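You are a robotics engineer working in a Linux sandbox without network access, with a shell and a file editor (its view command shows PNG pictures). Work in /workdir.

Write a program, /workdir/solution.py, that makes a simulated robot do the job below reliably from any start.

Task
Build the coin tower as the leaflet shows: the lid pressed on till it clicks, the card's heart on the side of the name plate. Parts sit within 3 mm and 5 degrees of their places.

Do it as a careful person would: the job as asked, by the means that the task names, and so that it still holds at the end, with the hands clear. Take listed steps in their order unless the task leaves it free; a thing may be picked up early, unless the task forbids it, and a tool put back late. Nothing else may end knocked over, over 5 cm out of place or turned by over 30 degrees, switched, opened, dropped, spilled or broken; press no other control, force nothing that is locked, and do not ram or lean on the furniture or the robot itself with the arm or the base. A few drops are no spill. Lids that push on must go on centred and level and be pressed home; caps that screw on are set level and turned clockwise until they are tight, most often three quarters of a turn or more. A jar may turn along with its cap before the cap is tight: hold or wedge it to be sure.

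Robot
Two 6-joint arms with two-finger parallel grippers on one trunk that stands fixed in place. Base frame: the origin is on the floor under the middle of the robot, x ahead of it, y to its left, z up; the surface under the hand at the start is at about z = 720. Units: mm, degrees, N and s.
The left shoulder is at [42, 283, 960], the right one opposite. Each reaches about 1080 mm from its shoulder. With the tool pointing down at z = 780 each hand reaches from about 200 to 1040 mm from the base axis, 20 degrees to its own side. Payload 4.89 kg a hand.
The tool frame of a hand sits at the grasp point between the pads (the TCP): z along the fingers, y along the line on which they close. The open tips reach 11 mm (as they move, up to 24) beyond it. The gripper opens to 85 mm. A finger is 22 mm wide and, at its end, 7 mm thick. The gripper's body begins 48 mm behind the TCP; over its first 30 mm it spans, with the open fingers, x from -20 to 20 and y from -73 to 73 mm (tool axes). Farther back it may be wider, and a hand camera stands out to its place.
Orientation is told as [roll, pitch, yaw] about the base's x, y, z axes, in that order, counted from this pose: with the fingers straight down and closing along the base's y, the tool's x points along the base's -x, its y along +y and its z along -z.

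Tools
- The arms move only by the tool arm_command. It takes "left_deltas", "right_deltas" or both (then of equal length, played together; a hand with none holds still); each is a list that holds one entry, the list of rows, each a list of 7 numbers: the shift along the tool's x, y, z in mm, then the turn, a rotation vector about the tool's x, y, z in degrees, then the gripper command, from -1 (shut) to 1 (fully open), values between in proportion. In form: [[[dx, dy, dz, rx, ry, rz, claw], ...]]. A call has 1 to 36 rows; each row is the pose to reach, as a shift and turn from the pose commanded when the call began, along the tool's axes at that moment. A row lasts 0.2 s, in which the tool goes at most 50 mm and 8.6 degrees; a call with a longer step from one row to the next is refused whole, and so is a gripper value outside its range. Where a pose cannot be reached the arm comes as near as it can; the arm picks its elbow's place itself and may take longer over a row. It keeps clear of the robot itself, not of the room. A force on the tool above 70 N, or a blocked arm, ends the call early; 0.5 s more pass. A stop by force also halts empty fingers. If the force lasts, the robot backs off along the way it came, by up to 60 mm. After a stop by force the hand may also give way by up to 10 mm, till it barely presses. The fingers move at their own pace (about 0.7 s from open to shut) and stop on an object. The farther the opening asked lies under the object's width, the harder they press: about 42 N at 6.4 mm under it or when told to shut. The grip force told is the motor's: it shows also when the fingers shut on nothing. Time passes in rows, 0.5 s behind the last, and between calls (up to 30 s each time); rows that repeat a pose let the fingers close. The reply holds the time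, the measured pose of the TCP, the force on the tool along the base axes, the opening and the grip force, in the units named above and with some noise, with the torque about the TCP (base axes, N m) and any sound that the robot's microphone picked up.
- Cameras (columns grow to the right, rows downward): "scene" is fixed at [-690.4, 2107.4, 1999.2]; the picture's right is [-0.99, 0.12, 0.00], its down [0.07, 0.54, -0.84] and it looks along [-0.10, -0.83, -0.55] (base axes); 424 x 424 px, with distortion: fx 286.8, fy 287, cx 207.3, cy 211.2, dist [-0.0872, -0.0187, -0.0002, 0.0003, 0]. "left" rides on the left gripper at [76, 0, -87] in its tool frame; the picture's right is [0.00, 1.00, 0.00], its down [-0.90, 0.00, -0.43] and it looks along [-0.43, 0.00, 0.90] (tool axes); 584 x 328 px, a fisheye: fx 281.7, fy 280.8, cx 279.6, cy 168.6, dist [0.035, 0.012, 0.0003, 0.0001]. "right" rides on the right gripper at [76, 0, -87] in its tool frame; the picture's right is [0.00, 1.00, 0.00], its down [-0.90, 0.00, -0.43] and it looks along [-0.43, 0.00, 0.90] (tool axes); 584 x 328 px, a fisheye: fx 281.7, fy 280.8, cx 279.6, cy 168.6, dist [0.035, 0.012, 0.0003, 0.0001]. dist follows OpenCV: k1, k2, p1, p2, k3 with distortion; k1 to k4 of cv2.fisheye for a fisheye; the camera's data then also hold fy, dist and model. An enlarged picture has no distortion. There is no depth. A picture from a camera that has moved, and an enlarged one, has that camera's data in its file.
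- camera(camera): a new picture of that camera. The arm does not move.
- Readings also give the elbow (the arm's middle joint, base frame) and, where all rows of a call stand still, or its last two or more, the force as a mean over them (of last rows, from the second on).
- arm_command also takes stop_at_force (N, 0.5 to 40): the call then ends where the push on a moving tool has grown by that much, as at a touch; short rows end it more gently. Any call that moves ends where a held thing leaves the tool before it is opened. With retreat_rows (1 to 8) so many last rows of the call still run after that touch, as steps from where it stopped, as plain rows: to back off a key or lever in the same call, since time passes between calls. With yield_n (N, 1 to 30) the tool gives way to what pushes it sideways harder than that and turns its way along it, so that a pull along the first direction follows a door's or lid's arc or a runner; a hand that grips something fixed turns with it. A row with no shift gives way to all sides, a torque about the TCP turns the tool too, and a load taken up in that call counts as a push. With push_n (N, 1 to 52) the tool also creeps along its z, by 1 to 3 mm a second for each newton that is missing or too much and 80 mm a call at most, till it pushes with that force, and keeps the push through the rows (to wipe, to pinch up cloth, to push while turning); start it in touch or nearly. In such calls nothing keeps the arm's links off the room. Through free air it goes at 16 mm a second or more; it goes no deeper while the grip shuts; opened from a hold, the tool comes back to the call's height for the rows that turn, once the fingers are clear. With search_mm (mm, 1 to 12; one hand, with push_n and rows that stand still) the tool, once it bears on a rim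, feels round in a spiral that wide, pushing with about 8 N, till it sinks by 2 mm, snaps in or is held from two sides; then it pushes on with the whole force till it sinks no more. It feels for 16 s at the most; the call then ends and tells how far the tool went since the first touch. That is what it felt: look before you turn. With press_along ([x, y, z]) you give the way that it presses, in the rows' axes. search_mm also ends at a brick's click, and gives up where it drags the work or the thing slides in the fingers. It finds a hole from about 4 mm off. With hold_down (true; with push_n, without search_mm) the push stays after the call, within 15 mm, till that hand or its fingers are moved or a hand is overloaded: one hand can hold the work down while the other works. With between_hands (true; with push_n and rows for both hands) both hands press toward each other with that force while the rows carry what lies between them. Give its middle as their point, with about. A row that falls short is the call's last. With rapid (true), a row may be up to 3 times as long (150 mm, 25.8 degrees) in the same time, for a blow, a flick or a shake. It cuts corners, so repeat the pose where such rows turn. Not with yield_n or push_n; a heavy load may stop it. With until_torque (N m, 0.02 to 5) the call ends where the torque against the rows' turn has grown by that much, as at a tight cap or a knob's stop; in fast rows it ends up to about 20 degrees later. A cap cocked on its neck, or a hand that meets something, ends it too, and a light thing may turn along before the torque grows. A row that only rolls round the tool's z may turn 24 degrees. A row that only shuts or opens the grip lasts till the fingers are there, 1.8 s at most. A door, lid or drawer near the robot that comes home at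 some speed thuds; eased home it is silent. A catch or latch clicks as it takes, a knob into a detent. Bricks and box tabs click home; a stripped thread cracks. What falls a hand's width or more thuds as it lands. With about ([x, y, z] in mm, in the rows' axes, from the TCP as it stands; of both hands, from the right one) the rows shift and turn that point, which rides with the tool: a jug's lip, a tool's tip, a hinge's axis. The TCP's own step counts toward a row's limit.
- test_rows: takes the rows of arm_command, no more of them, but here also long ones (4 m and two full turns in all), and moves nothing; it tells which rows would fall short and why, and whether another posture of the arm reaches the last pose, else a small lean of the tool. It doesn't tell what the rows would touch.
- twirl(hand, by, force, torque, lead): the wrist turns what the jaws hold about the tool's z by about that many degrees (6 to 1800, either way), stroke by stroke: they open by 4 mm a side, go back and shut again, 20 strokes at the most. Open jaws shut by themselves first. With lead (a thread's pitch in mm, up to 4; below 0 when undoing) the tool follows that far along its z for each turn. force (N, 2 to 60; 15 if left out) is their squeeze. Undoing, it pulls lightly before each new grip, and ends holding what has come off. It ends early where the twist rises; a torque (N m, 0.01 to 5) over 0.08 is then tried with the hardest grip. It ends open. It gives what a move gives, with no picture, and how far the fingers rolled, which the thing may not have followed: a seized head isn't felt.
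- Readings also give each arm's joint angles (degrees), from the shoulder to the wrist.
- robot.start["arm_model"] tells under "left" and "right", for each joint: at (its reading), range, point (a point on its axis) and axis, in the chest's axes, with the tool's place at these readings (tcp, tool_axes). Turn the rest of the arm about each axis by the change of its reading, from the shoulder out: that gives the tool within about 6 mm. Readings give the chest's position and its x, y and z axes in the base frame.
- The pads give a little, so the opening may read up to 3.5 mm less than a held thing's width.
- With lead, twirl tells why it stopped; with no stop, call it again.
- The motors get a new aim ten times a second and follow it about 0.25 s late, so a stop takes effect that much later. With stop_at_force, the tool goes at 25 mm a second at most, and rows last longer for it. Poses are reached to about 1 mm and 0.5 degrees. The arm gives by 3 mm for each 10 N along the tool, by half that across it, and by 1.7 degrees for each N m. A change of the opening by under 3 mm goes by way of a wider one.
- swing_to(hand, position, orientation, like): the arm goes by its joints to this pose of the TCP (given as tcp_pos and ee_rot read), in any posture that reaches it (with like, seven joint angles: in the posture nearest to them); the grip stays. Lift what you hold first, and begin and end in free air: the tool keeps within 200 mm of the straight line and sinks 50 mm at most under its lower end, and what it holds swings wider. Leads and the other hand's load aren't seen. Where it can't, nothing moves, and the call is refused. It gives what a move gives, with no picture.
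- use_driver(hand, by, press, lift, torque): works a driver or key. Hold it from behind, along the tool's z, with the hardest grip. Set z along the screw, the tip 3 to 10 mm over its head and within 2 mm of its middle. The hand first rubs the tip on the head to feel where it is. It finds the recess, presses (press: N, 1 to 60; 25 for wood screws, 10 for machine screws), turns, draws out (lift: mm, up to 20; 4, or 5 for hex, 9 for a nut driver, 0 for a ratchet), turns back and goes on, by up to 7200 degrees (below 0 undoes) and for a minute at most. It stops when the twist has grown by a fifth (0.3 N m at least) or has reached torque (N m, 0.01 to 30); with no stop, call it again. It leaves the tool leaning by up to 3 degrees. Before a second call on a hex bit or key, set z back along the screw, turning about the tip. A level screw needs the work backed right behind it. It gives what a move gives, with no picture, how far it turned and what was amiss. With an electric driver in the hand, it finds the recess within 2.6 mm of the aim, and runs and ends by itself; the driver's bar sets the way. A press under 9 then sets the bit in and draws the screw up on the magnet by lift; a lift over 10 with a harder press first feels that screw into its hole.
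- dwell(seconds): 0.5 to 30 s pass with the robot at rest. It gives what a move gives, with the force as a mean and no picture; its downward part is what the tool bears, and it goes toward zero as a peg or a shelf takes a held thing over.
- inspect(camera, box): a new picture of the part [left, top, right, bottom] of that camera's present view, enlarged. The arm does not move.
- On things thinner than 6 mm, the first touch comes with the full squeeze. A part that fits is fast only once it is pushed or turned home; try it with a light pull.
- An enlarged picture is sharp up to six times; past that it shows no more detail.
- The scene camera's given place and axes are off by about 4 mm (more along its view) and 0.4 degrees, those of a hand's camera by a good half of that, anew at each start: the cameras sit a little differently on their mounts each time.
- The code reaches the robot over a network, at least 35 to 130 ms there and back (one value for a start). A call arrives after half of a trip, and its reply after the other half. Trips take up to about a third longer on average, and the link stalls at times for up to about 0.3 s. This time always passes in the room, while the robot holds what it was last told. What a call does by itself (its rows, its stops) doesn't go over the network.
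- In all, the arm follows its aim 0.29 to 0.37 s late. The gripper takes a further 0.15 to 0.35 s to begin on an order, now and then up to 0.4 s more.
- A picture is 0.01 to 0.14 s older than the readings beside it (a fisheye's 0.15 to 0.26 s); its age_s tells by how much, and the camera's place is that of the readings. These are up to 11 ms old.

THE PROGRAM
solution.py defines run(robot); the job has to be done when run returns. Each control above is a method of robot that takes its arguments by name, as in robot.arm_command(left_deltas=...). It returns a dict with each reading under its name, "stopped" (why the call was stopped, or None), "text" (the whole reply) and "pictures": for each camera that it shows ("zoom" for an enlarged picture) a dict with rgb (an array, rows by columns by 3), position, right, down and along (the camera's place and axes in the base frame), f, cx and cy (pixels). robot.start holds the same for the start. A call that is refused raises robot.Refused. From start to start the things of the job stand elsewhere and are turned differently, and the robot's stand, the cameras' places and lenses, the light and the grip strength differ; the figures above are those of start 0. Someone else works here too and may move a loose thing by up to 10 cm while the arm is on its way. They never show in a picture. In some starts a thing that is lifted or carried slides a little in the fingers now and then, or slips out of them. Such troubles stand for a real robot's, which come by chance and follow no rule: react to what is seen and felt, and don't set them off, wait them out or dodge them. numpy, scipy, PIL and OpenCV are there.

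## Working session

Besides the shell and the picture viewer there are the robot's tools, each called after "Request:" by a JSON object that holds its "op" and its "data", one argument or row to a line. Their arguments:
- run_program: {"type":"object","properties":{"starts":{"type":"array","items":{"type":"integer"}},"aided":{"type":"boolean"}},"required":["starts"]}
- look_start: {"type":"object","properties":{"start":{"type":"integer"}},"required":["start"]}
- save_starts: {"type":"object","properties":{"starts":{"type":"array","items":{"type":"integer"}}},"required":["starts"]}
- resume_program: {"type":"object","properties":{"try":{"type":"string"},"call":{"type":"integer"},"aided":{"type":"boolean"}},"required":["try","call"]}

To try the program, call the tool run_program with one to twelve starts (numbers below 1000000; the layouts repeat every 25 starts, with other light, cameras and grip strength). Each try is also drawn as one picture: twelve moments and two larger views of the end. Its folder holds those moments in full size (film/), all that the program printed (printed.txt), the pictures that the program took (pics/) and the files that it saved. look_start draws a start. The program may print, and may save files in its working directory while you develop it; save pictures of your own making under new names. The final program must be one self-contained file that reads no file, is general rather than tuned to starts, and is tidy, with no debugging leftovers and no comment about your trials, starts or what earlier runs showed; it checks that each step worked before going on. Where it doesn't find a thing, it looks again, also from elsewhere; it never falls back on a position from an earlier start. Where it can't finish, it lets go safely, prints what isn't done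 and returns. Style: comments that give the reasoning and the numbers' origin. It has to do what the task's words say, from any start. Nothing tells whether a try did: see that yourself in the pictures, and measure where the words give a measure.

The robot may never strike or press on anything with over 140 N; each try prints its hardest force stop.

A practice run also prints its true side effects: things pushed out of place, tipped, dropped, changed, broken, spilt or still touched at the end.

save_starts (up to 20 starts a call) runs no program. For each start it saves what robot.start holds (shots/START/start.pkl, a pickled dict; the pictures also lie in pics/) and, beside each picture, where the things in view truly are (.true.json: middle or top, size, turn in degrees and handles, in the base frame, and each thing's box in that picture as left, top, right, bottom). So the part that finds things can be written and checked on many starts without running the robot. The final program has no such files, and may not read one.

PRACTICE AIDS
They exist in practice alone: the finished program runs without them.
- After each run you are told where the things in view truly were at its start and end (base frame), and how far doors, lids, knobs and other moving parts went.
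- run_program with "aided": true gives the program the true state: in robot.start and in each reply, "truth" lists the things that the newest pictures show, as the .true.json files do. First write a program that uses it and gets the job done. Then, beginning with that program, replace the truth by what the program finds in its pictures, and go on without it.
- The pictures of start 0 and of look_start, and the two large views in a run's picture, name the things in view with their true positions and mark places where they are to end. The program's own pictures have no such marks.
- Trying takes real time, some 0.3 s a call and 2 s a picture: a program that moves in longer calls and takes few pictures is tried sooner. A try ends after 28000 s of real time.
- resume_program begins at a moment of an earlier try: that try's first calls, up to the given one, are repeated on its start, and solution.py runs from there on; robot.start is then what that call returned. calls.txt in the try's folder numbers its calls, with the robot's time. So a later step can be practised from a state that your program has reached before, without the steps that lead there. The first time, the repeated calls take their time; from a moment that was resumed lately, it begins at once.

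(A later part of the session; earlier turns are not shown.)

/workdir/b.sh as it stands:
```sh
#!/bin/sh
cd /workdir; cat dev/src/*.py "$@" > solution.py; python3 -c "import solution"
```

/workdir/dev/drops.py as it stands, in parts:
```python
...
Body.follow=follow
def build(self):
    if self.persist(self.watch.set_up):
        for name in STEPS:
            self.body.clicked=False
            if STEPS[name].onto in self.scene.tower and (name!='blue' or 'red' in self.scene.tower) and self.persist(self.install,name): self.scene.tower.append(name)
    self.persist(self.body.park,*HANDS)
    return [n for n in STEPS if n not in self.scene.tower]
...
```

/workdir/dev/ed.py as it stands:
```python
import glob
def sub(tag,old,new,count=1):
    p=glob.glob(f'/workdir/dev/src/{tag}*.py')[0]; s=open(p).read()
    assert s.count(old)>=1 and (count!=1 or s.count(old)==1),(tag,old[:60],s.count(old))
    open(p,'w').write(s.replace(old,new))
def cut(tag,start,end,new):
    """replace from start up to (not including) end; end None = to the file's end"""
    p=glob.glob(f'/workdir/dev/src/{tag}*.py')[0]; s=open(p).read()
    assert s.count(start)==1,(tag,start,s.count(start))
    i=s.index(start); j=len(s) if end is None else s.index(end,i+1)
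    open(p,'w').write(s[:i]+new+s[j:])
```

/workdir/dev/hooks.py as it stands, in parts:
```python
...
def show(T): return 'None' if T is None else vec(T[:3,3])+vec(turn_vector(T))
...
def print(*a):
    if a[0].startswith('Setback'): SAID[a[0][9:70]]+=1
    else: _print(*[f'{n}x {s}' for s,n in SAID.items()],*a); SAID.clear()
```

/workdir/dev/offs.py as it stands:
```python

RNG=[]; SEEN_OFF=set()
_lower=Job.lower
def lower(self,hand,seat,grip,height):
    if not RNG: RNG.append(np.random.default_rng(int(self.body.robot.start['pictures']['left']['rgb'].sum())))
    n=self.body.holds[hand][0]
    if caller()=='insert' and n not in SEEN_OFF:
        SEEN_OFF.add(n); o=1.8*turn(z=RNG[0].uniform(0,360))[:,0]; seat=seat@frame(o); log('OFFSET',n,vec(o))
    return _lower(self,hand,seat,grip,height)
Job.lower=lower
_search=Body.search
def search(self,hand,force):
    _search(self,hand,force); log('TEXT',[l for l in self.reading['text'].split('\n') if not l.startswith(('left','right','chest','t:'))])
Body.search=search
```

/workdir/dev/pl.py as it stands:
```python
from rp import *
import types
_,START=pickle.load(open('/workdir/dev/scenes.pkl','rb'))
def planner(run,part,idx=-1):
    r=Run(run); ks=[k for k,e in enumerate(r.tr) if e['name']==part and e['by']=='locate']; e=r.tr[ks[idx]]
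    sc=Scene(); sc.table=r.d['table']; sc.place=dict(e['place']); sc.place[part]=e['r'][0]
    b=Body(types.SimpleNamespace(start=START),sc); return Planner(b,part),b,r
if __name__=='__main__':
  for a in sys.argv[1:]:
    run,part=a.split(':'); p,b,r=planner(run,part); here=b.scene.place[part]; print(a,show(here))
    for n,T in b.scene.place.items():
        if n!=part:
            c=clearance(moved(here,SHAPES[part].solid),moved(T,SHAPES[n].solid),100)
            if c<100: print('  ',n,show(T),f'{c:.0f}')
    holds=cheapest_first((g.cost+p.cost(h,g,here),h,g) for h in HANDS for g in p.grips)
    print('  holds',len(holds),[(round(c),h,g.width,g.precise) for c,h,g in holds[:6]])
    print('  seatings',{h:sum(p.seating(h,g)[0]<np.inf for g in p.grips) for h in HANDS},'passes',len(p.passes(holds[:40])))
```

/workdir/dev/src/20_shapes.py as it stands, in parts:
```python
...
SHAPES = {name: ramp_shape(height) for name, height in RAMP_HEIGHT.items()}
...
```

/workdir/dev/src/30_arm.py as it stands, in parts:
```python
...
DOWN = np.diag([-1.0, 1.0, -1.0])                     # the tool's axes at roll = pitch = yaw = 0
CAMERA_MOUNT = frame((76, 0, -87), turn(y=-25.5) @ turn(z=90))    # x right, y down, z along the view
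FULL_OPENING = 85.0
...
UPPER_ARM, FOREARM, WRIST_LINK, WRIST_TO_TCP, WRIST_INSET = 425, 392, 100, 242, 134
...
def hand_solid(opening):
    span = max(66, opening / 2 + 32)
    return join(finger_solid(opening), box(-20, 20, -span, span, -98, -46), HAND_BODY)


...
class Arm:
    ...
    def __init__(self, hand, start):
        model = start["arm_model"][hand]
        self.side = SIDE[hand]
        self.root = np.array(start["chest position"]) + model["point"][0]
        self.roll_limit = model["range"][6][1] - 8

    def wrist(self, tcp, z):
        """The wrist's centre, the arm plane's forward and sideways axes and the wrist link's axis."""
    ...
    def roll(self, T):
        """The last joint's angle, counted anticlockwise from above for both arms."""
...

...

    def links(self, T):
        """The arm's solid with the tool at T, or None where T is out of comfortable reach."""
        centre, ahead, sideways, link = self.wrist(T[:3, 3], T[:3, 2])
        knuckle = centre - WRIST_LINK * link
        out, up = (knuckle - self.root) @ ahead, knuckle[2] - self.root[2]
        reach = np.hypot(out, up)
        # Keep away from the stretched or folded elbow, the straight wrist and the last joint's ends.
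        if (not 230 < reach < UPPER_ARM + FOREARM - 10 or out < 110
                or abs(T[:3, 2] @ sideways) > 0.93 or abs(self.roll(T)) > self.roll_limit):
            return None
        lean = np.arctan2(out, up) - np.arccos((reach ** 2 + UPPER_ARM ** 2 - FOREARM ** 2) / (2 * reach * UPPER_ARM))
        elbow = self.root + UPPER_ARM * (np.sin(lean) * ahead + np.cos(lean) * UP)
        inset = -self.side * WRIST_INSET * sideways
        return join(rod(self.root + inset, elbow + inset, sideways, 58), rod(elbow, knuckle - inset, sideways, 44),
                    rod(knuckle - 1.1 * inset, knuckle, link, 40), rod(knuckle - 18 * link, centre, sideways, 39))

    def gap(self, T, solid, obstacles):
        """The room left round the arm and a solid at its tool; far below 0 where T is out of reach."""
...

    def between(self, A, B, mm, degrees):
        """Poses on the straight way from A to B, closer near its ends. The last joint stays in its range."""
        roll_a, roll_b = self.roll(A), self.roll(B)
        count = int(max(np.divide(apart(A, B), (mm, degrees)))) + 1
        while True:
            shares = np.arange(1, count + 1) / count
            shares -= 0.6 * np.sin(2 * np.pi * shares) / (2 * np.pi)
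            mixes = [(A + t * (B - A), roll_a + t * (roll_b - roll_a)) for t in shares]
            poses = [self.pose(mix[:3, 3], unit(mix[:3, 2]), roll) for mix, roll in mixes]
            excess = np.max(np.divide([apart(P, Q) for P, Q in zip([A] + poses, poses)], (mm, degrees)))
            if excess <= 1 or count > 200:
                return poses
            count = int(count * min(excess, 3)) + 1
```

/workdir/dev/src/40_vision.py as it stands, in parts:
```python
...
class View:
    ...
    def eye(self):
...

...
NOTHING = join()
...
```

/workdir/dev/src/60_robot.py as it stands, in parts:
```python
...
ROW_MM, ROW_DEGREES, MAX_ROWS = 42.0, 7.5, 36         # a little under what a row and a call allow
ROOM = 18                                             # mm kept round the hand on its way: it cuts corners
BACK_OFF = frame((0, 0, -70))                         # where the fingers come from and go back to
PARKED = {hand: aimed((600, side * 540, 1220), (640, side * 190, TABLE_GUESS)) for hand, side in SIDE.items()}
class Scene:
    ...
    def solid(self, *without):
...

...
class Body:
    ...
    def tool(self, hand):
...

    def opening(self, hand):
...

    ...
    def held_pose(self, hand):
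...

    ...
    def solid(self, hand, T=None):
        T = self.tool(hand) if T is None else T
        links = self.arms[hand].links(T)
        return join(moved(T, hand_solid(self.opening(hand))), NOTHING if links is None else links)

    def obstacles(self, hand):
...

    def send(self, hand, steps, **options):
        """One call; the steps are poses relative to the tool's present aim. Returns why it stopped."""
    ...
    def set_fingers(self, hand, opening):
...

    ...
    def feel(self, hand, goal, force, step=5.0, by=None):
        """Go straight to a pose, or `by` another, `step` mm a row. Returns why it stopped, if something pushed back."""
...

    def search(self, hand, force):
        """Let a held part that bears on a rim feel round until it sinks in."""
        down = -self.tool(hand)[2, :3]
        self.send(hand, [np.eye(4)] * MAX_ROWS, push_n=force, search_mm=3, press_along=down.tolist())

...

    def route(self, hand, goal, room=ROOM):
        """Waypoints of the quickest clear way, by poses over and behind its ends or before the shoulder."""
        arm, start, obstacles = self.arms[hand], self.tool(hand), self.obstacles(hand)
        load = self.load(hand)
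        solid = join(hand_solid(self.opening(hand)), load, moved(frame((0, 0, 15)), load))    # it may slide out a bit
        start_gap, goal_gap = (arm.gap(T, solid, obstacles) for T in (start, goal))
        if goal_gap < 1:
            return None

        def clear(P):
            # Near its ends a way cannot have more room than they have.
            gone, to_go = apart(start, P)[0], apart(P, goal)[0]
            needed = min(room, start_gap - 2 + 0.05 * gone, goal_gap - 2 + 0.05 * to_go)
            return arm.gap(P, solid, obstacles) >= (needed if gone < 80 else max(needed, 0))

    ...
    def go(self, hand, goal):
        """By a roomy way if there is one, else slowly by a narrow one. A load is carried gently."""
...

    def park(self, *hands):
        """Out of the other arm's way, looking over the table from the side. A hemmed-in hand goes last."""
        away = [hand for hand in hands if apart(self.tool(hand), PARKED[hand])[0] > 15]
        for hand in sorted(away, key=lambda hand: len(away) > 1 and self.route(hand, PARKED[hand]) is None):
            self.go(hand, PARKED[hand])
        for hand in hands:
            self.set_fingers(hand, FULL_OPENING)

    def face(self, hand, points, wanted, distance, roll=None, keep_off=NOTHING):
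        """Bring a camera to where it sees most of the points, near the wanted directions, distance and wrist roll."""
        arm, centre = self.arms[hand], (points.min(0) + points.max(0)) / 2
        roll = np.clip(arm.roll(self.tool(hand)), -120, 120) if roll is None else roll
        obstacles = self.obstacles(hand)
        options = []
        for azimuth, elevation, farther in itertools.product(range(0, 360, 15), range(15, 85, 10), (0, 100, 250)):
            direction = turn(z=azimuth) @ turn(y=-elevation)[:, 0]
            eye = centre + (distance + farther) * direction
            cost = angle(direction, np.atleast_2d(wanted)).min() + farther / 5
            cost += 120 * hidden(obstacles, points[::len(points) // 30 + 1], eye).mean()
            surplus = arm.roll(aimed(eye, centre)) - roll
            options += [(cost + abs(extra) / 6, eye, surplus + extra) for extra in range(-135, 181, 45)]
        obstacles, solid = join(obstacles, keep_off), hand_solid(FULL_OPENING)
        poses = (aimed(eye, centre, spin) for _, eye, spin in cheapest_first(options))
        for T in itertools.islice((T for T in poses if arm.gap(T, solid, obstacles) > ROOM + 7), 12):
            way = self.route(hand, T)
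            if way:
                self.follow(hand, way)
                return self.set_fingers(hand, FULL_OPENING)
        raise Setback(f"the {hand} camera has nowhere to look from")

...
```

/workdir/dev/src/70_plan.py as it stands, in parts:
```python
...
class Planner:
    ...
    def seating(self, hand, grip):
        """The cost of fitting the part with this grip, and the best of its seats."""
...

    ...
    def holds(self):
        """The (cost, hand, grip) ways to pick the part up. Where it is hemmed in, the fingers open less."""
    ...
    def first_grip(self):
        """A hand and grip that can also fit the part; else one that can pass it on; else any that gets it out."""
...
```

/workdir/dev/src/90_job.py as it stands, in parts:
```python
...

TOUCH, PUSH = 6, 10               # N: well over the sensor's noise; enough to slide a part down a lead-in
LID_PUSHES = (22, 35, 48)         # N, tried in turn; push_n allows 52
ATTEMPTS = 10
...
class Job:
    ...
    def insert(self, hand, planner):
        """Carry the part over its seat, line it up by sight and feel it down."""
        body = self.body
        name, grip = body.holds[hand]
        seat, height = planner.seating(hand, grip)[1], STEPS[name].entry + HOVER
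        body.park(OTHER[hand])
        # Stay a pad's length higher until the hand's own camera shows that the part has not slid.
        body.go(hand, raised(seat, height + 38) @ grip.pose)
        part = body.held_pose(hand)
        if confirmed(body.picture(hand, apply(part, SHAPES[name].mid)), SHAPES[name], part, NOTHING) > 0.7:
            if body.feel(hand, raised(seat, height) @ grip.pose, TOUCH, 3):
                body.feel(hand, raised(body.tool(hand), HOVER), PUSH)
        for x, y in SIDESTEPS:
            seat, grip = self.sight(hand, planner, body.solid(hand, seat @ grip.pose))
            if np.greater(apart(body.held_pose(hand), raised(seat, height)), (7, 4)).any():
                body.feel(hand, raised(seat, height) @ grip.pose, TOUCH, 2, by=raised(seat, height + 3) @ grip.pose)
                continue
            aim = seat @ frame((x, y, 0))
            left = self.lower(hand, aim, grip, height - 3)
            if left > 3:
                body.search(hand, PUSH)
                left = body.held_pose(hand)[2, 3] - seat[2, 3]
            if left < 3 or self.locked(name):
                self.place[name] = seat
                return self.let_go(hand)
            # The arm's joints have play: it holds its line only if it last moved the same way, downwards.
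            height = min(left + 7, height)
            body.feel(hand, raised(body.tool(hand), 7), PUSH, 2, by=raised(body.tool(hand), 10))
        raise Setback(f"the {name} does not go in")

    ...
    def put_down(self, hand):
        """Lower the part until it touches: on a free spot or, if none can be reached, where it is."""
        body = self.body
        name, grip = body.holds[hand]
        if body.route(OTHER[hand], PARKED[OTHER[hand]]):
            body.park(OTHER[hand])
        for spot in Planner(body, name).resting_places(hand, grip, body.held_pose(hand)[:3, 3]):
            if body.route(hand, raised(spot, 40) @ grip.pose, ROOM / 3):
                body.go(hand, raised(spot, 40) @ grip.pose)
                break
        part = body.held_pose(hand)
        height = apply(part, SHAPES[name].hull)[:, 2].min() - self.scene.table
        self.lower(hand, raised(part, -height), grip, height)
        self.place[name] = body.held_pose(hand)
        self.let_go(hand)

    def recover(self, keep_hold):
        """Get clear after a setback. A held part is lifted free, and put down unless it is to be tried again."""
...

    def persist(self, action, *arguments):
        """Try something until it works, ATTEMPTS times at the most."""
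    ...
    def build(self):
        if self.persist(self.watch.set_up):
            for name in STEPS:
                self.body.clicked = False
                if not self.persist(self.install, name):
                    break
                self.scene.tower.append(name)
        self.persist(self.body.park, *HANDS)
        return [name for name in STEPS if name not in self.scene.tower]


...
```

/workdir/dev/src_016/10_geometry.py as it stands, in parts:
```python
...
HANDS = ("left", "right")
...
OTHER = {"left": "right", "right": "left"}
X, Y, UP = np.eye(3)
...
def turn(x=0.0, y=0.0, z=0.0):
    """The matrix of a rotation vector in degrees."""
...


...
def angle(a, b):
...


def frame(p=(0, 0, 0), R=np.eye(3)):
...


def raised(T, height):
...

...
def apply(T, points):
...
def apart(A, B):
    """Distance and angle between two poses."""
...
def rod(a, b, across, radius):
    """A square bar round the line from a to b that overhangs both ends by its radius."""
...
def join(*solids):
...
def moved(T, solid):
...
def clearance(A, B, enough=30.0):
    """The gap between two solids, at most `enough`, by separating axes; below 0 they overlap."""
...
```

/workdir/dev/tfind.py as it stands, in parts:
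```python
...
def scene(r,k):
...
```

```bash
cd /workdir; grep -h -B2 -A1 'TEXT' runs/017_*/log.txt | cut -c1-420 | head -40; grep -h 'TEXT' runs/017_*/log.txt | wc -l
```

```text
175   lower:feel l rel[0.7 -0.9 100.8][-0.1 -0.0 0.1] w29.8 F[0.7 1.2 1.2] row 11 (left hand): FORCE
185   search:search l  w29.8 F[0.6 0.3 1.5] 
185 TEXT ['the left tool went since the first touch: [1.1, 0.7, -80.1]']
188   insert:feel l rel[0.1 0.8 27.8][0.4 -0.7 -0.0] w29.8 F[-3.1 -3.0 2.0] 
--
848   lower:feel r rel[0.2 2.2 14.3][-0.1 0.0 0.1] w3.8 F[0.7 -1.7 1.1] row 9 (right hand): FORCE
853   search:search r  w3.8 F[-0.3 -0.9 6.6] row 26 (right hand): it sank and bears again, or is held from two sides
853 TEXT ['the right tool went since the first touch: [-2.9, 0.0, -14.0]', 'stopped in row 26 (right hand): it sank and bears again, or is held from two sides; the commanded pose is now the measured one']
855   let_go:set_fingers r  w24.2 F[-0.1 -0.0 0.1] 
--
142   lower:feel l rel[0.4 -0.2 100.2][0.1 0.0 -0.3] w29.8 F[2.0 0.0 0.6] row 12 (left hand): FORCE
153   search:search l  w29.8 F[1.1 0.3 1.8] 
153 TEXT ['the left tool went since the first touch: [0.6, 0.5, -79.8]']
155   insert:feel l rel[0.2 -1.0 27.7][-0.5 -0.2 -0.5] w29.8 F[-0.5 0.4 0.9] 
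--
858   lower:feel r rel[2.5 1.9 14.0][0.0 -0.3 -0.1] w4.2 F[0.0 -0.1 1.5] row 12 (right hand): FORCE
865   search:search r  w4.2 F[-0.8 1.0 6.9] row 34 (right hand): it sank and bears again, or is held from two sides
865 TEXT ['the right tool went since the first touch: [1.0, 2.1, -13.7]', 'stopped in row 34 (right hand): it sank and bears again, or is held from two sides; the commanded pose is now the measured one']
867   let_go:set_fingers r  w24.3 F[-0.5 -0.1 0.1] 
--
143   lower:feel l rel[-1.1 -1.0 100.4][0.3 -0.0 -0.2] w29.9 F[0.6 -2.1 1.2] row 11 (left hand): FORCE
153   search:search l  w29.9 F[0.5 -1.2 1.7] 
153 TEXT ['the left tool went since the first touch: [1.4, -1.2, -79.9]']
156   insert:feel l rel[-1.0 -0.2 27.5][0.1 0.9 -0.6] w29.9 F[0.2 -2.8 0.1] 
--
286   lower:feel l rel[0.8 -1.0 70.8][-0.1 0.4 -0.2] w29.9 F[-0.1 0.0 -0.5] row 13 (left hand): FORCE
293   search:search l  w29.9 F[-0.7 -0.6 2.6] row 31 (left hand): it sank and bears again, or is held from two sides
293 TEXT ['the left tool went since the first touch: [-1.0, -0.7, -69.7]', 'stopped in row 31 (left hand): it sank and bears again, or is held from two sides; the commanded pose is now the measured one']
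295   let_go:set_fingers l  w50.1 F[-0.2 -0.1 0.1] 
--
397   lower:feel l rel[0.1 0.6 55.6][0.2 0.8 -0.2] w29.9 F[-0.7 1.9 1.3] row 10 (left hand): FORCE
403   search:search l  w29.9 F[0.0 2.3 2.9] row 30 (left hand): it sank and bears again, or is held from two sides
403 TEXT ['the left tool went since the first touch: [-0.4, 1.5, -54.7]', 'stopped in row 30 (left hand): it sank and bears again, or is held from two sides; the commanded pose is now the measured one']
405   let_go:set_fingers l  w50.0 F[0.1 0.0 0.1] 
--
531   lower:feel l rel[0.2 0.8 6.9][-0.2 0.2 0.1] w43.9 F[-0.9 0.2 0.8] row 10 (left hand): FORCE
533   search:search l  w43.9 F[-1.4 1.8 4.5] row 10 (left hand): it sank and bears again, or is held from two sides
533 TEXT ['the left tool went since the first touch: [-0.3, 1.6, -5.2]', 'stopped in row 10 (left hand): it sank and bears again, or is held from two sides; the commanded pose is now the measured one']
535   let_go:set_fingers l  w63.8 F[0.1 0.1 0.0] 
--
17
```

```bash
cd /workdir/dev; cat > /tmp/a.py <<'E'
import sys; sys.path.insert(0,'/workdir/dev')
from pl import *
p,b,r=planner('017_start19','card')
print(len(r.d['views']), len(r.d['short']))
for v in r.d['views'][-4:]: print(v['n'],v['hand'],show(v['told']))
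for s in r.d['short']: print(s[0],show(s[1][-1]),s[3])
E
python3 /tmp/a.py; ls ../runs/017_start19/pics | tail -12; ls ../runs/017_start19/film
```

```text
114 0
110 right [ 606.4 -220.2  975.3] [ 154.4   -0.1 -174. ]
111 right [506.9 -54.  989.2] [ 154.6   -0.4 -179.7]
112 left [303.2 137.4 974.1] [-168.1  -50.8  -61.2]
113 left [303.2 137.4 974.1] [-168.1  -50.8  -61.2]
316_zoom.json
316_zoom.png
318_zoom.json
318_zoom.png
321_zoom.json
321_zoom.png
327_zoom.json
327_zoom.png
330_zoom.json
330_zoom.png
331_zoom.json
331_zoom.png
00_0s.png
01_28s.png
02_67s.png
03_108s.png
04_142s.png
05_186s.png
06_274s.png
07_355s.png
08_444s.png
09_554s.png
10_777s.png
11_893s.png
```

View /workdir/runs/017_start19/film.png

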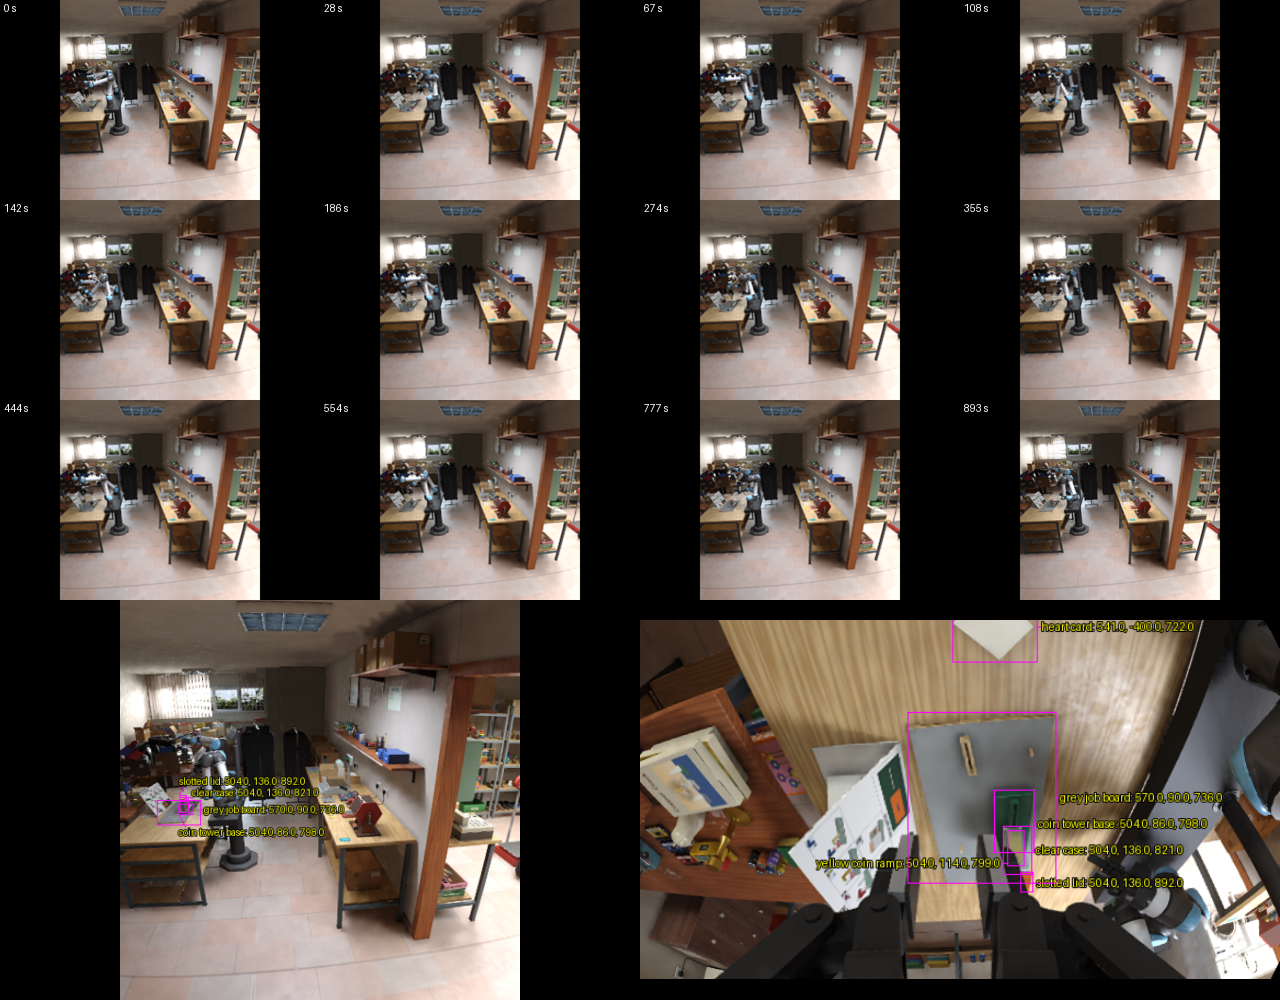

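```bash
cd /workdir/dev; cat mock.py; cat dbg.py; cat ../runs/017_start19/pics/331_zoom.json
```

```text
"""Control flow and planning with perfect perception."""
exec(open('/workdir/dev/dbg.py').read())
import types,traceback
S,START=pickle.load(open('/workdir/dev/scenes.pkl','rb'))
def stable_turns(name):
    sh=SHAPES[name]; vol=sh.solid[:,4].prod(1); com=(sh.solid[:,0]*vol[:,None]).sum(0)/vol.sum(); H=ConvexHull(sh.hull); out=[]
    for eq,tri in zip(H.equations,H.simplices):
        n=eq[:3]; p=com-n*(n@com+eq[3]); w=np.linalg.lstsq(np.vstack([sh.hull[tri].T,np.ones(3)]),np.append(p,1),rcond=None)[0]
        if (w>-1e-6).all() and all(angle(n,m)>3 for m in out): out.append(n)
    if name=='card': out=[n for n in out if abs(n[1])>.9]
    if name=='lid': out=[n for n in out if abs(n[0])<.5]
    return [Rotation.align_vectors([-UP],[n])[0].as_matrix() for n in out]
def drop_pose(name,W,table,near,rng):
    sc=Scene(); sc.table=table; sc.place=W; Rs=stable_turns(name)
    for k in range(3000):
        xy=near[:2]+rng.normal(0,10+k/3,2); R=turn(z=rng.uniform(0,360))@Rs[rng.integers(len(Rs))]
        onb=(np.abs(apply(inv(W['board']),[*xy,0])[:2])<(300,130)).all()
        T=resting(SHAPES[name],R,*xy,table+12*onb)
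        if xy[0]>370 and clearance(moved(raised(T,1.5),SHAPES[name].solid),sc.solid(name))>0: return T
class Mock:
    class Refused(Exception): pass
    def __init__(m,s,drop=None,seed=0):
        m.table,pl=S[s]; m.W=dict(pl); m.start=dict(START); m.r=dict(START); m.rng=np.random.default_rng(seed); m.drop=drop; m.count=m.rng.integers(3,45)
        b=Body(m,Scene()); m.arms=b.arms; m.T={h:b.tool(h) for h in HANDS}; m.w={h:85. for h in HANDS}; m.held={}; m.t=0; m.pics=0; m.notes=[]
    def inspect(m,camera,box): m.pics+=1; return None
    def arm_command(m,**k):
        h='left' if 'left_deltas' in k else 'right'; rows=k[h+'_deltas'][0]; T0=m.T[h]; stopped=None; text=''
        assert 1<=len(rows)<=36
        for r in rows:
            T=T0@frame(r[:3],turn(*r[3:6])); d=apart(T,m.T[h]); assert d[0]<=50 and d[1]<=8.6,d
            m.t+=.2; ask=(r[6]+1)*42.5
            if h in m.held:
                n,H=m.held[h]; P=T@H
                if 'stop_at_force' in k:
                    seat=m.W[STEPS[n].onto]@STEPS[n].seat
                    low=apply(P,SHAPES[n].hull)[:,2].min(); onb=(np.abs(apply(inv(m.W['board']),P[:3,3])[:2])<(310,140)).all()
                    under=seat[2,3]-P[2,3] if norm((seat-P)[:2,3])<3 else m.table+12*onb-low
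                    if under>0 and T[2,3]<m.T[h][2,3]-.1: T=raised(T,under); P=T@H; stopped='force'
                m.W[n]=P
                if n==m.drop and len(m.held)==1 and d[0]>1:
                    m.count-=1
                    if m.count==0: m.W[n]=drop_pose(n,m.W,m.table,P[:3,3],m.rng); m.notes.append('dropped '+show(m.W[n])); del m.held[h]; stopped='the held thing left the tool'
            m.T[h]=T
            if 'stop_at_force' in k and m.w[h]==0 and T[2,3]<T0[2,3]-20: stopped='force'
            if ask>0: m.held.pop(h,None); m.w[h]=ask
            elif h not in m.held:
                was,m.w[h]=m.w[h],0
                for n in STEPS if was>0 and not stopped else ():
                    for w in np.arange(was,0,-.5) if norm(m.W[n][:3,3]-T[:3,3])<200 else ():
                        if clearance(moved(T,finger_solid(w)[:2]),moved(m.W[n],SHAPES[n].solid))<=0: m.w[h]=w; m.held[h]=(n,inv(T)@m.W[n]); break
            if stopped: break
        if 'push_n' in k: text='heard: snap'
        m.r=dict(m.r,t=m.t,stopped=stopped,text=text)
        for h in HANDS: m.r.update({h+'_tcp_pos':m.T[h][:3,3].copy(),h+'_ee_rot':Rotation.from_matrix(m.T[h][:3,:3]@DOWN).as_euler('xyz',degrees=True),h+'_gripper_width':m.w[h]})
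        return m.r
M=[None]
nm=lambda sh:[n for n,s in SHAPES.items() if s is sh][0]
def fit(views,shape,T,*a,**k):
    W=M[0].W[nm(shape)]; return (W.copy(),.8) if norm(apply(W,shape.centre)-apply(T,shape.centre))<8 else (T,.2)
def best_fit(views,shape,gs,*a,**k): return max((fit(views,shape,T) for T in gs),key=lambda f:f[1])
find=lambda views,name,*a:(M[0].W[name].copy(),.8); confirmed=lambda v,sh,T,b:fit(v,sh,T)[1]
calibrate=lambda *a:(M[0].W['base'].copy(),.8); base_guesses=lambda *a:[M[0].W['base']]; find_leaflet=lambda *a:(M[0].W['leaflet'],.8)
heart_sign=lambda *a:1; right_way_round=lambda v,n,T:T
def _pic(b,h,points=None): M[0].pics+=1; return types.SimpleNamespace(eye=(b.tool(h)@CAMERA_MOUNT)[:3,3])
Body.picture=_pic
import builtins
def one(s,drop=None,seed=0):
    global print
    m=M[0]=Mock(s,drop,seed); print=m.notes.append; t0=time.time()
    try: run(m)
    except Exception: m.notes.append(''.join(traceback.format_exc().splitlines(True)[-7:]))
    print=builtins.print
    notes=[n for n in m.notes if 'slipped' not in n]
    ok=notes[-1]=='The coin tower is built.' and len(notes)<=1+bool(drop)
    if not ok or not drop: print(s,drop,seed,f't{m.t:.0f} pics {m.pics} cpu {time.time()-t0:.0f}',*([] if ok else dict.fromkeys(notes)),flush=True)
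    return ok
if __name__=='__main__':
    if len(sys.argv)==1: [one(s) for s in S]
    elif len(sys.argv)==4: one(int(sys.argv[1]),sys.argv[2],int(sys.argv[3]))
    else:
        a,b=map(int,sys.argv[1:]); r=[one(list(S)[k%len(S)],list(STEPS)[(k//len(S)+k)%6],k) for k in range(a,b)]; print(sum(r),'of',len(r))
import pickle,glob,os,time,sys
for _f in sorted(glob.glob('/workdir/dev/src/*.py')): exec(compile(open(_f).read(),_f,'exec'))
np.set_printoptions(precision=2,suppress=True,linewidth=170)
def load(path):
    d=pickle.load(open(path,'rb')); cams={h:Camera(None) for h in HANDS}; out=[]
    for t,x in d['log']:
        v=View.__new__(View); x=dict(x); x.pop('pose'); v.__dict__.update(x); v.rgb=cv2.GaussianBlur(v.rgb.astype(np.float32),(0,0),.7); v.camera=cams[v.hand]; out.append((t,v))
    d['log']=out; d['cams']=list(cams.values()); return d
TN=dict(red='red coin ramp',yellow='yellow coin ramp',blue='blue coin ramp',case='clear case',lid='slotted lid',card='heart card')
STARTS=(0,1,2,3,4,7,8,9,14,15,17,18)
def loadc(s):
    d=load(f'/workdir/runs/011_start{s}/data.pkl'); d['tag']=lambda t:[v for k,v in d['log'] if k==t]
    base=frame(np.array(d['truth']['coin tower base']['centre'])-[0,0,66],turn(z=-90))
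    d['base'],d['score']=calibrate(d['cams'],d['tag']('base')+d['tag']('survey'),base); return d
def draw(view,items=(),scale=1):
    im=cv2.resize(np.clip(view.rgb*view.camera.gains,0,255).astype(np.uint8),None,fx=scale,fy=scale,interpolation=cv2.INTER_CUBIC)[...,::-1].copy()
    for model,T in items:
        P,seen,sil=model.seen_from(apply(inv(T),view.eye))
        a=view.project(apply(T,P-model.half*.5)); b=view.project(apply(T,P+model.half*.5))
        for k in np.flatnonzero(seen):
            f=lambda p:tuple(int(x) for x in np.clip(((p+.5)*scale-.5)*16,-1e6,1e6))
            cv2.line(im,f(a[k]),f(b[k]),(255,255,0) if sil[k] else (255,0,255),1,cv2.LINE_AA,4)
    return im
def sheet(name,ims,cols,scale=1,labels=None):
    ims=[cv2.resize(i,None,fx=scale,fy=scale,interpolation=cv2.INTER_AREA)[::-1,::-1].copy() for i in ims]
    for i,l in zip(ims,labels or []): cv2.putText(i,str(l),(3,14),0,.5,(0,255,255),1,cv2.LINE_AA)
    while len(ims)%cols: ims.append(ims[0]*0)
    cv2.imwrite(name,np.vstack([np.hstack(ims[i:i+cols]) for i in range(0,len(ims),cols)]))
def show(T): return f"{T[:3,3].round(1)} {Rotation.from_matrix(T[:3,:3]).as_euler('xyz',degrees=True).round(1)}"
import warnings; warnings.filterwarnings('ignore',message='Gimbal')
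{"position": [303.5, 136.4, 974.3], "right": [0.304, -0.5539, 0.7752], "down": [-0.7813, -0.6105, -0.1299], "along": [0.5451, -0.5661, -0.6182], "f": 457.7, "cx": 449.1, "cy": 463.5, "age_s": 0.18}
```

```bash
cd /workdir/dev; cat > /tmp/a.py <<'E'
import sys; sys.path.insert(0,'/workdir/dev')
from pl import *
p,b,r=planner('017_start19','card')
b.reading=dict(b.reading)
def put(h,T,w=None):
    b.reading.update({h+'_tcp_pos':T[:3,3].copy(),h+'_ee_rot':Rotation.from_matrix(T[:3,:3]@DOWN).as_euler('xyz',degrees=True)})
    if w is not None: b.reading[h+'_gripper_width']=w
h,g=p.first_grip(); seat=p.seating(h,g)[1]; del b.scene.place['card']
put(h,seat@frame((.1,-.8,24.3))@g.pose,3.8); b.holds[h]=('card',g); put('left',PARKED['left'])
def follow(hand,goals,pace=1):
    print('way',[show(T) for T in goals]); put(hand,goals[-1])
b.follow=follow
mid=SHAPES['card'].mid; pts=apply(b.held_pose(h),np.concatenate([mid,mid[mid[:,2]<5]-30*UP]))
b.face('left',pts,turn(z=-25)@turn(y=25)@-X,280,keep_off=b.solid(h,seat@g.pose))
T=b.tool('left'); print(show(T),(T@CAMERA_MOUNT)[:3,3]); a=b.arms['left']
c,ah,sw,link=a.wrist(T[:3,3],T[:3,2]); k=c-WRIST_LINK*link; print('out',(k-a.root)@ah,'up',k[2]-a.root[2],'side',T[:3,2]@sw,'roll',a.roll(T),a.roll_limit, a.gap(T,hand_solid(85),b.obstacles('left')))
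E
python3 /tmp/a.py
```

```text
way ['[ 341.9   52.9 1119.3] [123.  -22.7  59.6]', '[341.9  52.9 900.2] [123.  -22.7  59.6]']
[341.9  52.9 900.2] [123.  -22.7  59.6] [305.15 134.49 973.27]
out 231.89106446623083 up -20.34217960109129 side 0.48513810462928936 roll -97.7782194875093 167.0 30.0
```

```bash
cd /workdir/dev; cat >> /tmp/a.py <<'E'
print('route nominal',b.route('left',PARKED['left']) is not None)
T2=frame(np.array([303.2,137.4,974.1])-(T@CAMERA_MOUNT)[:3,3])@T; put('left',T2)
def info(T):
    c,ah,sw,link=a.wrist(T[:3,3],T[:3,2]); k=c-WRIST_LINK*link
    return f"r {np.hypot(*(c-a.root)[:2]):.0f} out {(k-a.root)@ah:.0f} up {k[2]-a.root[2]:.0f} side {T[:3,2]@sw:.2f} roll {a.roll(T):.0f} gap {a.gap(T,hand_solid(85),b.obstacles('left')):.1f}"
print(info(T2)); print('route real',b.route('left',PARKED['left']) is not None)
for dz in range(0,240,20): print(dz,info(raised(T2,dz)))
E
python3 /tmp/a.py
```

```text
way ['[ 341.9   52.9 1119.3] [123.  -22.7  59.6]', '[341.9  52.9 900.2] [123.  -22.7  59.6]']
[341.9  52.9 900.2] [123.  -22.7  59.6] [305.15 134.49 973.27]
out 231.89106446623083 up -20.34217960109129 side 0.48513810462928936 roll -97.7782194875093 167.0 30.0
route nominal True
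r 315 out 228 up -20 side 0.48 roll -98 gap -100.0
route real False
0 r 315 out 228 up -20 side 0.48 roll -98 gap -100.0
20 r 315 out 228 up 0 side 0.48 roll -98 gap -100.0
40 r 315 out 228 up 20 side 0.48 roll -98 gap -100.0
60 r 315 out 228 up 40 side 0.48 roll -98 gap 30.0
80 r 315 out 228 up 60 side 0.48 roll -98 gap 30.0
100 r 315 out 228 up 80 side 0.48 roll -98 gap 30.0
120 r 315 out 228 up 100 side 0.48 roll -98 gap 30.0
140 r 315 out 228 up 120 side 0.48 roll -98 gap 30.0
160 r 315 out 228 up 140 side 0.48 roll -98 gap 30.0
180 r 315 out 228 up 160 side 0.48 roll -98 gap 30.0
200 r 315 out 228 up 180 side 0.48 roll -98 gap 30.0
220 r 315 out 228 up 200 side 0.48 roll -98 gap 30.0
```

```bash
cd /workdir/dev; cp -r src src_017; cat > /tmp/e.py <<'E'
import sys; sys.path.insert(0,'/workdir/dev')
from ed import *
cut('30','    def links(self, T):','    def between(','''    def slack(self, T):
        """How far (mm or degrees) a pose is from a stretched or folded elbow, a straight wrist and the roll's end."""
        centre, ahead, sideways, link = self.wrist(T[:3, 3], T[:3, 2])
        span = centre - WRIST_LINK * link - self.root
        reach = np.hypot(span @ ahead, span[2])
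        return min(reach - 230, UPPER_ARM + FOREARM - 14 - reach, span @ ahead - 110,
                   67 - abs(angle(T[:3, 2], sideways) - 90), self.roll_limit - abs(self.roll(T)))

    def links(self, T):
        """The arm's solid with the tool at T."""
        centre, ahead, sideways, link = self.wrist(T[:3, 3], T[:3, 2])
        knuckle = centre - WRIST_LINK * link
        out, up = (knuckle - self.root) @ ahead, knuckle[2] - self.root[2]
        cosine = (out ** 2 + up ** 2 + UPPER_ARM ** 2 - FOREARM ** 2) / (2 * np.hypot(out, up) * UPPER_ARM)
        lean = np.arctan2(out, up) - np.arccos(min(cosine, 1))
        elbow = self.root + UPPER_ARM * (np.sin(lean) * ahead + np.cos(lean) * UP)
        inset = -self.side * WRIST_INSET * sideways
        return join(rod(self.root + inset, elbow + inset, sideways, 58), rod(elbow, knuckle - inset, sideways, 44),
                    rod(knuckle - 1.1 * inset, knuckle, link, 40), rod(knuckle - 18 * link, centre, sideways, 39))

    def gap(self, T, solid, obstacles, slack=0.0):
        """The room left round the arm and a solid at its tool; far below 0 where the arm lacks the slack."""
        if self.slack(T) < slack:
            return -100.0
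        return min(clearance(moved(T, solid), obstacles), clearance(self.links(T), obstacles))

''')
sub('30','model["range"][6][1] - 8','model["range"][6][1] - 10')
sub('60','''        links = self.arms[hand].links(T)
        return join(moved(T, hand_solid(self.opening(hand))), NOTHING if links is None else links)
''','''        return join(moved(T, hand_solid(self.opening(hand))), self.arms[hand].links(T))
''')
sub('60','''        start_gap, goal_gap = (arm.gap(T, solid, obstacles) for T in (start, goal))
''','''        slack = min(arm.slack(start), 0) - 4          # so that a hand at the edge of its reach can still leave
        start_gap, goal_gap = (arm.gap(T, solid, obstacles, slack) for T in (start, goal))
''')
sub('60','return arm.gap(P, solid, obstacles) >=','return arm.gap(P, solid, obstacles, slack) >=')
cut('60','    def park(self, *hands):','    def face(','''    def hemmed_in(self, hand):
        return self.route(hand, PARKED[hand], ROOM / 3) is None

    def park(self, *hands):
        """Out of the other arm's way, looking over the table from the side. A hemmed-in hand goes last."""
        away = [hand for hand in hands if apart(self.tool(hand), PARKED[hand])[0] > 15]
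        for hand in sorted(away, key=self.hemmed_in):
            if self.hemmed_in(hand):
                self.feel(hand, raised(self.tool(hand), 60), TOUCH)       # there is more room higher up
            self.go(hand, PARKED[hand])
        for hand in hands:
            self.set_fingers(hand, FULL_OPENING)

''')
cut('60','    def search(self, hand, force):','    def route(','''    def search(self, hand):
        """Let a held part that bears on a rim feel round and sink in. One call goes 80 mm at the most."""
        start = self.tool(hand)
        self.send(hand, [np.eye(4)] * MAX_ROWS, push_n=PUSH, search_mm=3, press_along=(-start[2, :3]).tolist())
        if apart(start, self.tool(hand))[0] > 75:
            self.feel(hand, raised(self.tool(hand), -40), PUSH, 2)

    def back_off(self, hand):
        self.feel(hand, self.tool(hand) @ BACK_OFF, PUSH)

''')
sub('90','body.search(hand, PUSH)','body.search(hand)')
sub('90','''TOUCH, PUSH = 6, 10               # N: well over the sensor's noise; enough to slide a part down a lead-in
''','')
sub('60','''BACK_OFF = frame''','''TOUCH, PUSH = 6, 10                                   # N: well over the noise; enough to slide a part down a lead-in
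BACK_OFF = frame''')
sub('90','''        if body.route(OTHER[hand], PARKED[OTHER[hand]]):
''','''        if not body.hemmed_in(OTHER[hand]):
''')
sub('90','''    def build(self):''','''    def finish(self):
        self.recover(keep_hold=False)
        self.body.park(*HANDS)

    def build(self):''')
sub('90','self.persist(self.body.park, *HANDS)','self.persist(self.finish)')
E
python3 /tmp/e.py; sed -i 's/self.persist(self.body.park,\*HANDS)/self.persist(self.finish)/' drops.py; sed -i 's/def search(self,hand,force)/def search(self,hand)/; s/_search(self,hand,force)/_search(self,hand)/' offs.py; python3 /tmp/a.py | head -7; grep -n "links(" src/*.py
```

```text
way ['[ 341.9   52.9 1119.3] [123.  -22.7  59.6]', '[341.9  52.9 900.2] [123.  -22.7  59.6]']
[341.9  52.9 900.2] [123.  -22.7  59.6] [305.15 134.49 973.27]
out 231.89106446623083 up -20.34217960109129 side 0.48513810462928936 roll -97.7782194875093 165.0 30.0
route nominal True
r 315 out 228 up -20 side 0.48 roll -98 gap -100.0
route real True
0 r 315 out 228 up -20 side 0.48 roll -98 gap -100.0
src/30_arm.py:82:    def links(self, T):
src/30_arm.py:98:        return min(clearance(moved(T, solid), obstacles), clearance(self.links(T), obstacles))
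src/60_robot.py:80:        return join(moved(T, hand_solid(self.opening(hand))), self.arms[hand].links(T))
src/70_plan.py:121:        return min(gap, clearance(giver.links(A), join(taker.links(B), moved(B, HAND_BODY))),
src/70_plan.py:122:                   clearance(taker.links(B), moved(A, HAND_BODY)))
```

```bash
cd /workdir/dev; python3 - <<'E'
s=open('mock.py').read()
s=s.replace("        if 'push_n' in k: text","""        if len(k)==1 and apart(T0,m.T[h])[0]>20:
            m.T[h]=frame(m.rng.normal(0,1.5,3))@m.T[h]
            if h in m.held: m.W[m.held[h][0]]=m.T[h]@m.held[h][1]
        if 'push_n' in k: text""")
open('mock.py','w').write(s)
E
export OMP_NUM_THREADS=1 OPENBLAS_NUM_THREADS=1; (timeout 560 python3 mock.py > /tmp/m1.txt 2>&1 &) ; timeout 560 python3 mock.py 100 124 > /tmp/m2.txt 2>&1; cat /tmp/m1.txt /tmp/m2.txt
```

```text
0 None 0 t528 pics 102 cpu 16
1 None 0 t589 pics 106 cpu 20
2 None 0 t533 pics 102 cpu 18
3 None 0 t533 pics 102 cpu 18
4 None 0 t650 pics 110 cpu 21
7 None 0 t580 pics 106 cpu 17
8 None 0 t604 pics 106 cpu 19
9 None 0 t615 pics 110 cpu 21
14 None 0 t618 pics 106 cpu 19
15 None 0 t628 pics 110 cpu 20
17 None 0 t586 pics 106 cpu 19
18 None 0 t661 pics 110 cpu 20
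24 of 24
```

```bash
cd /workdir; ./b.sh dev/hooks.py
```

```text
(no output)
```

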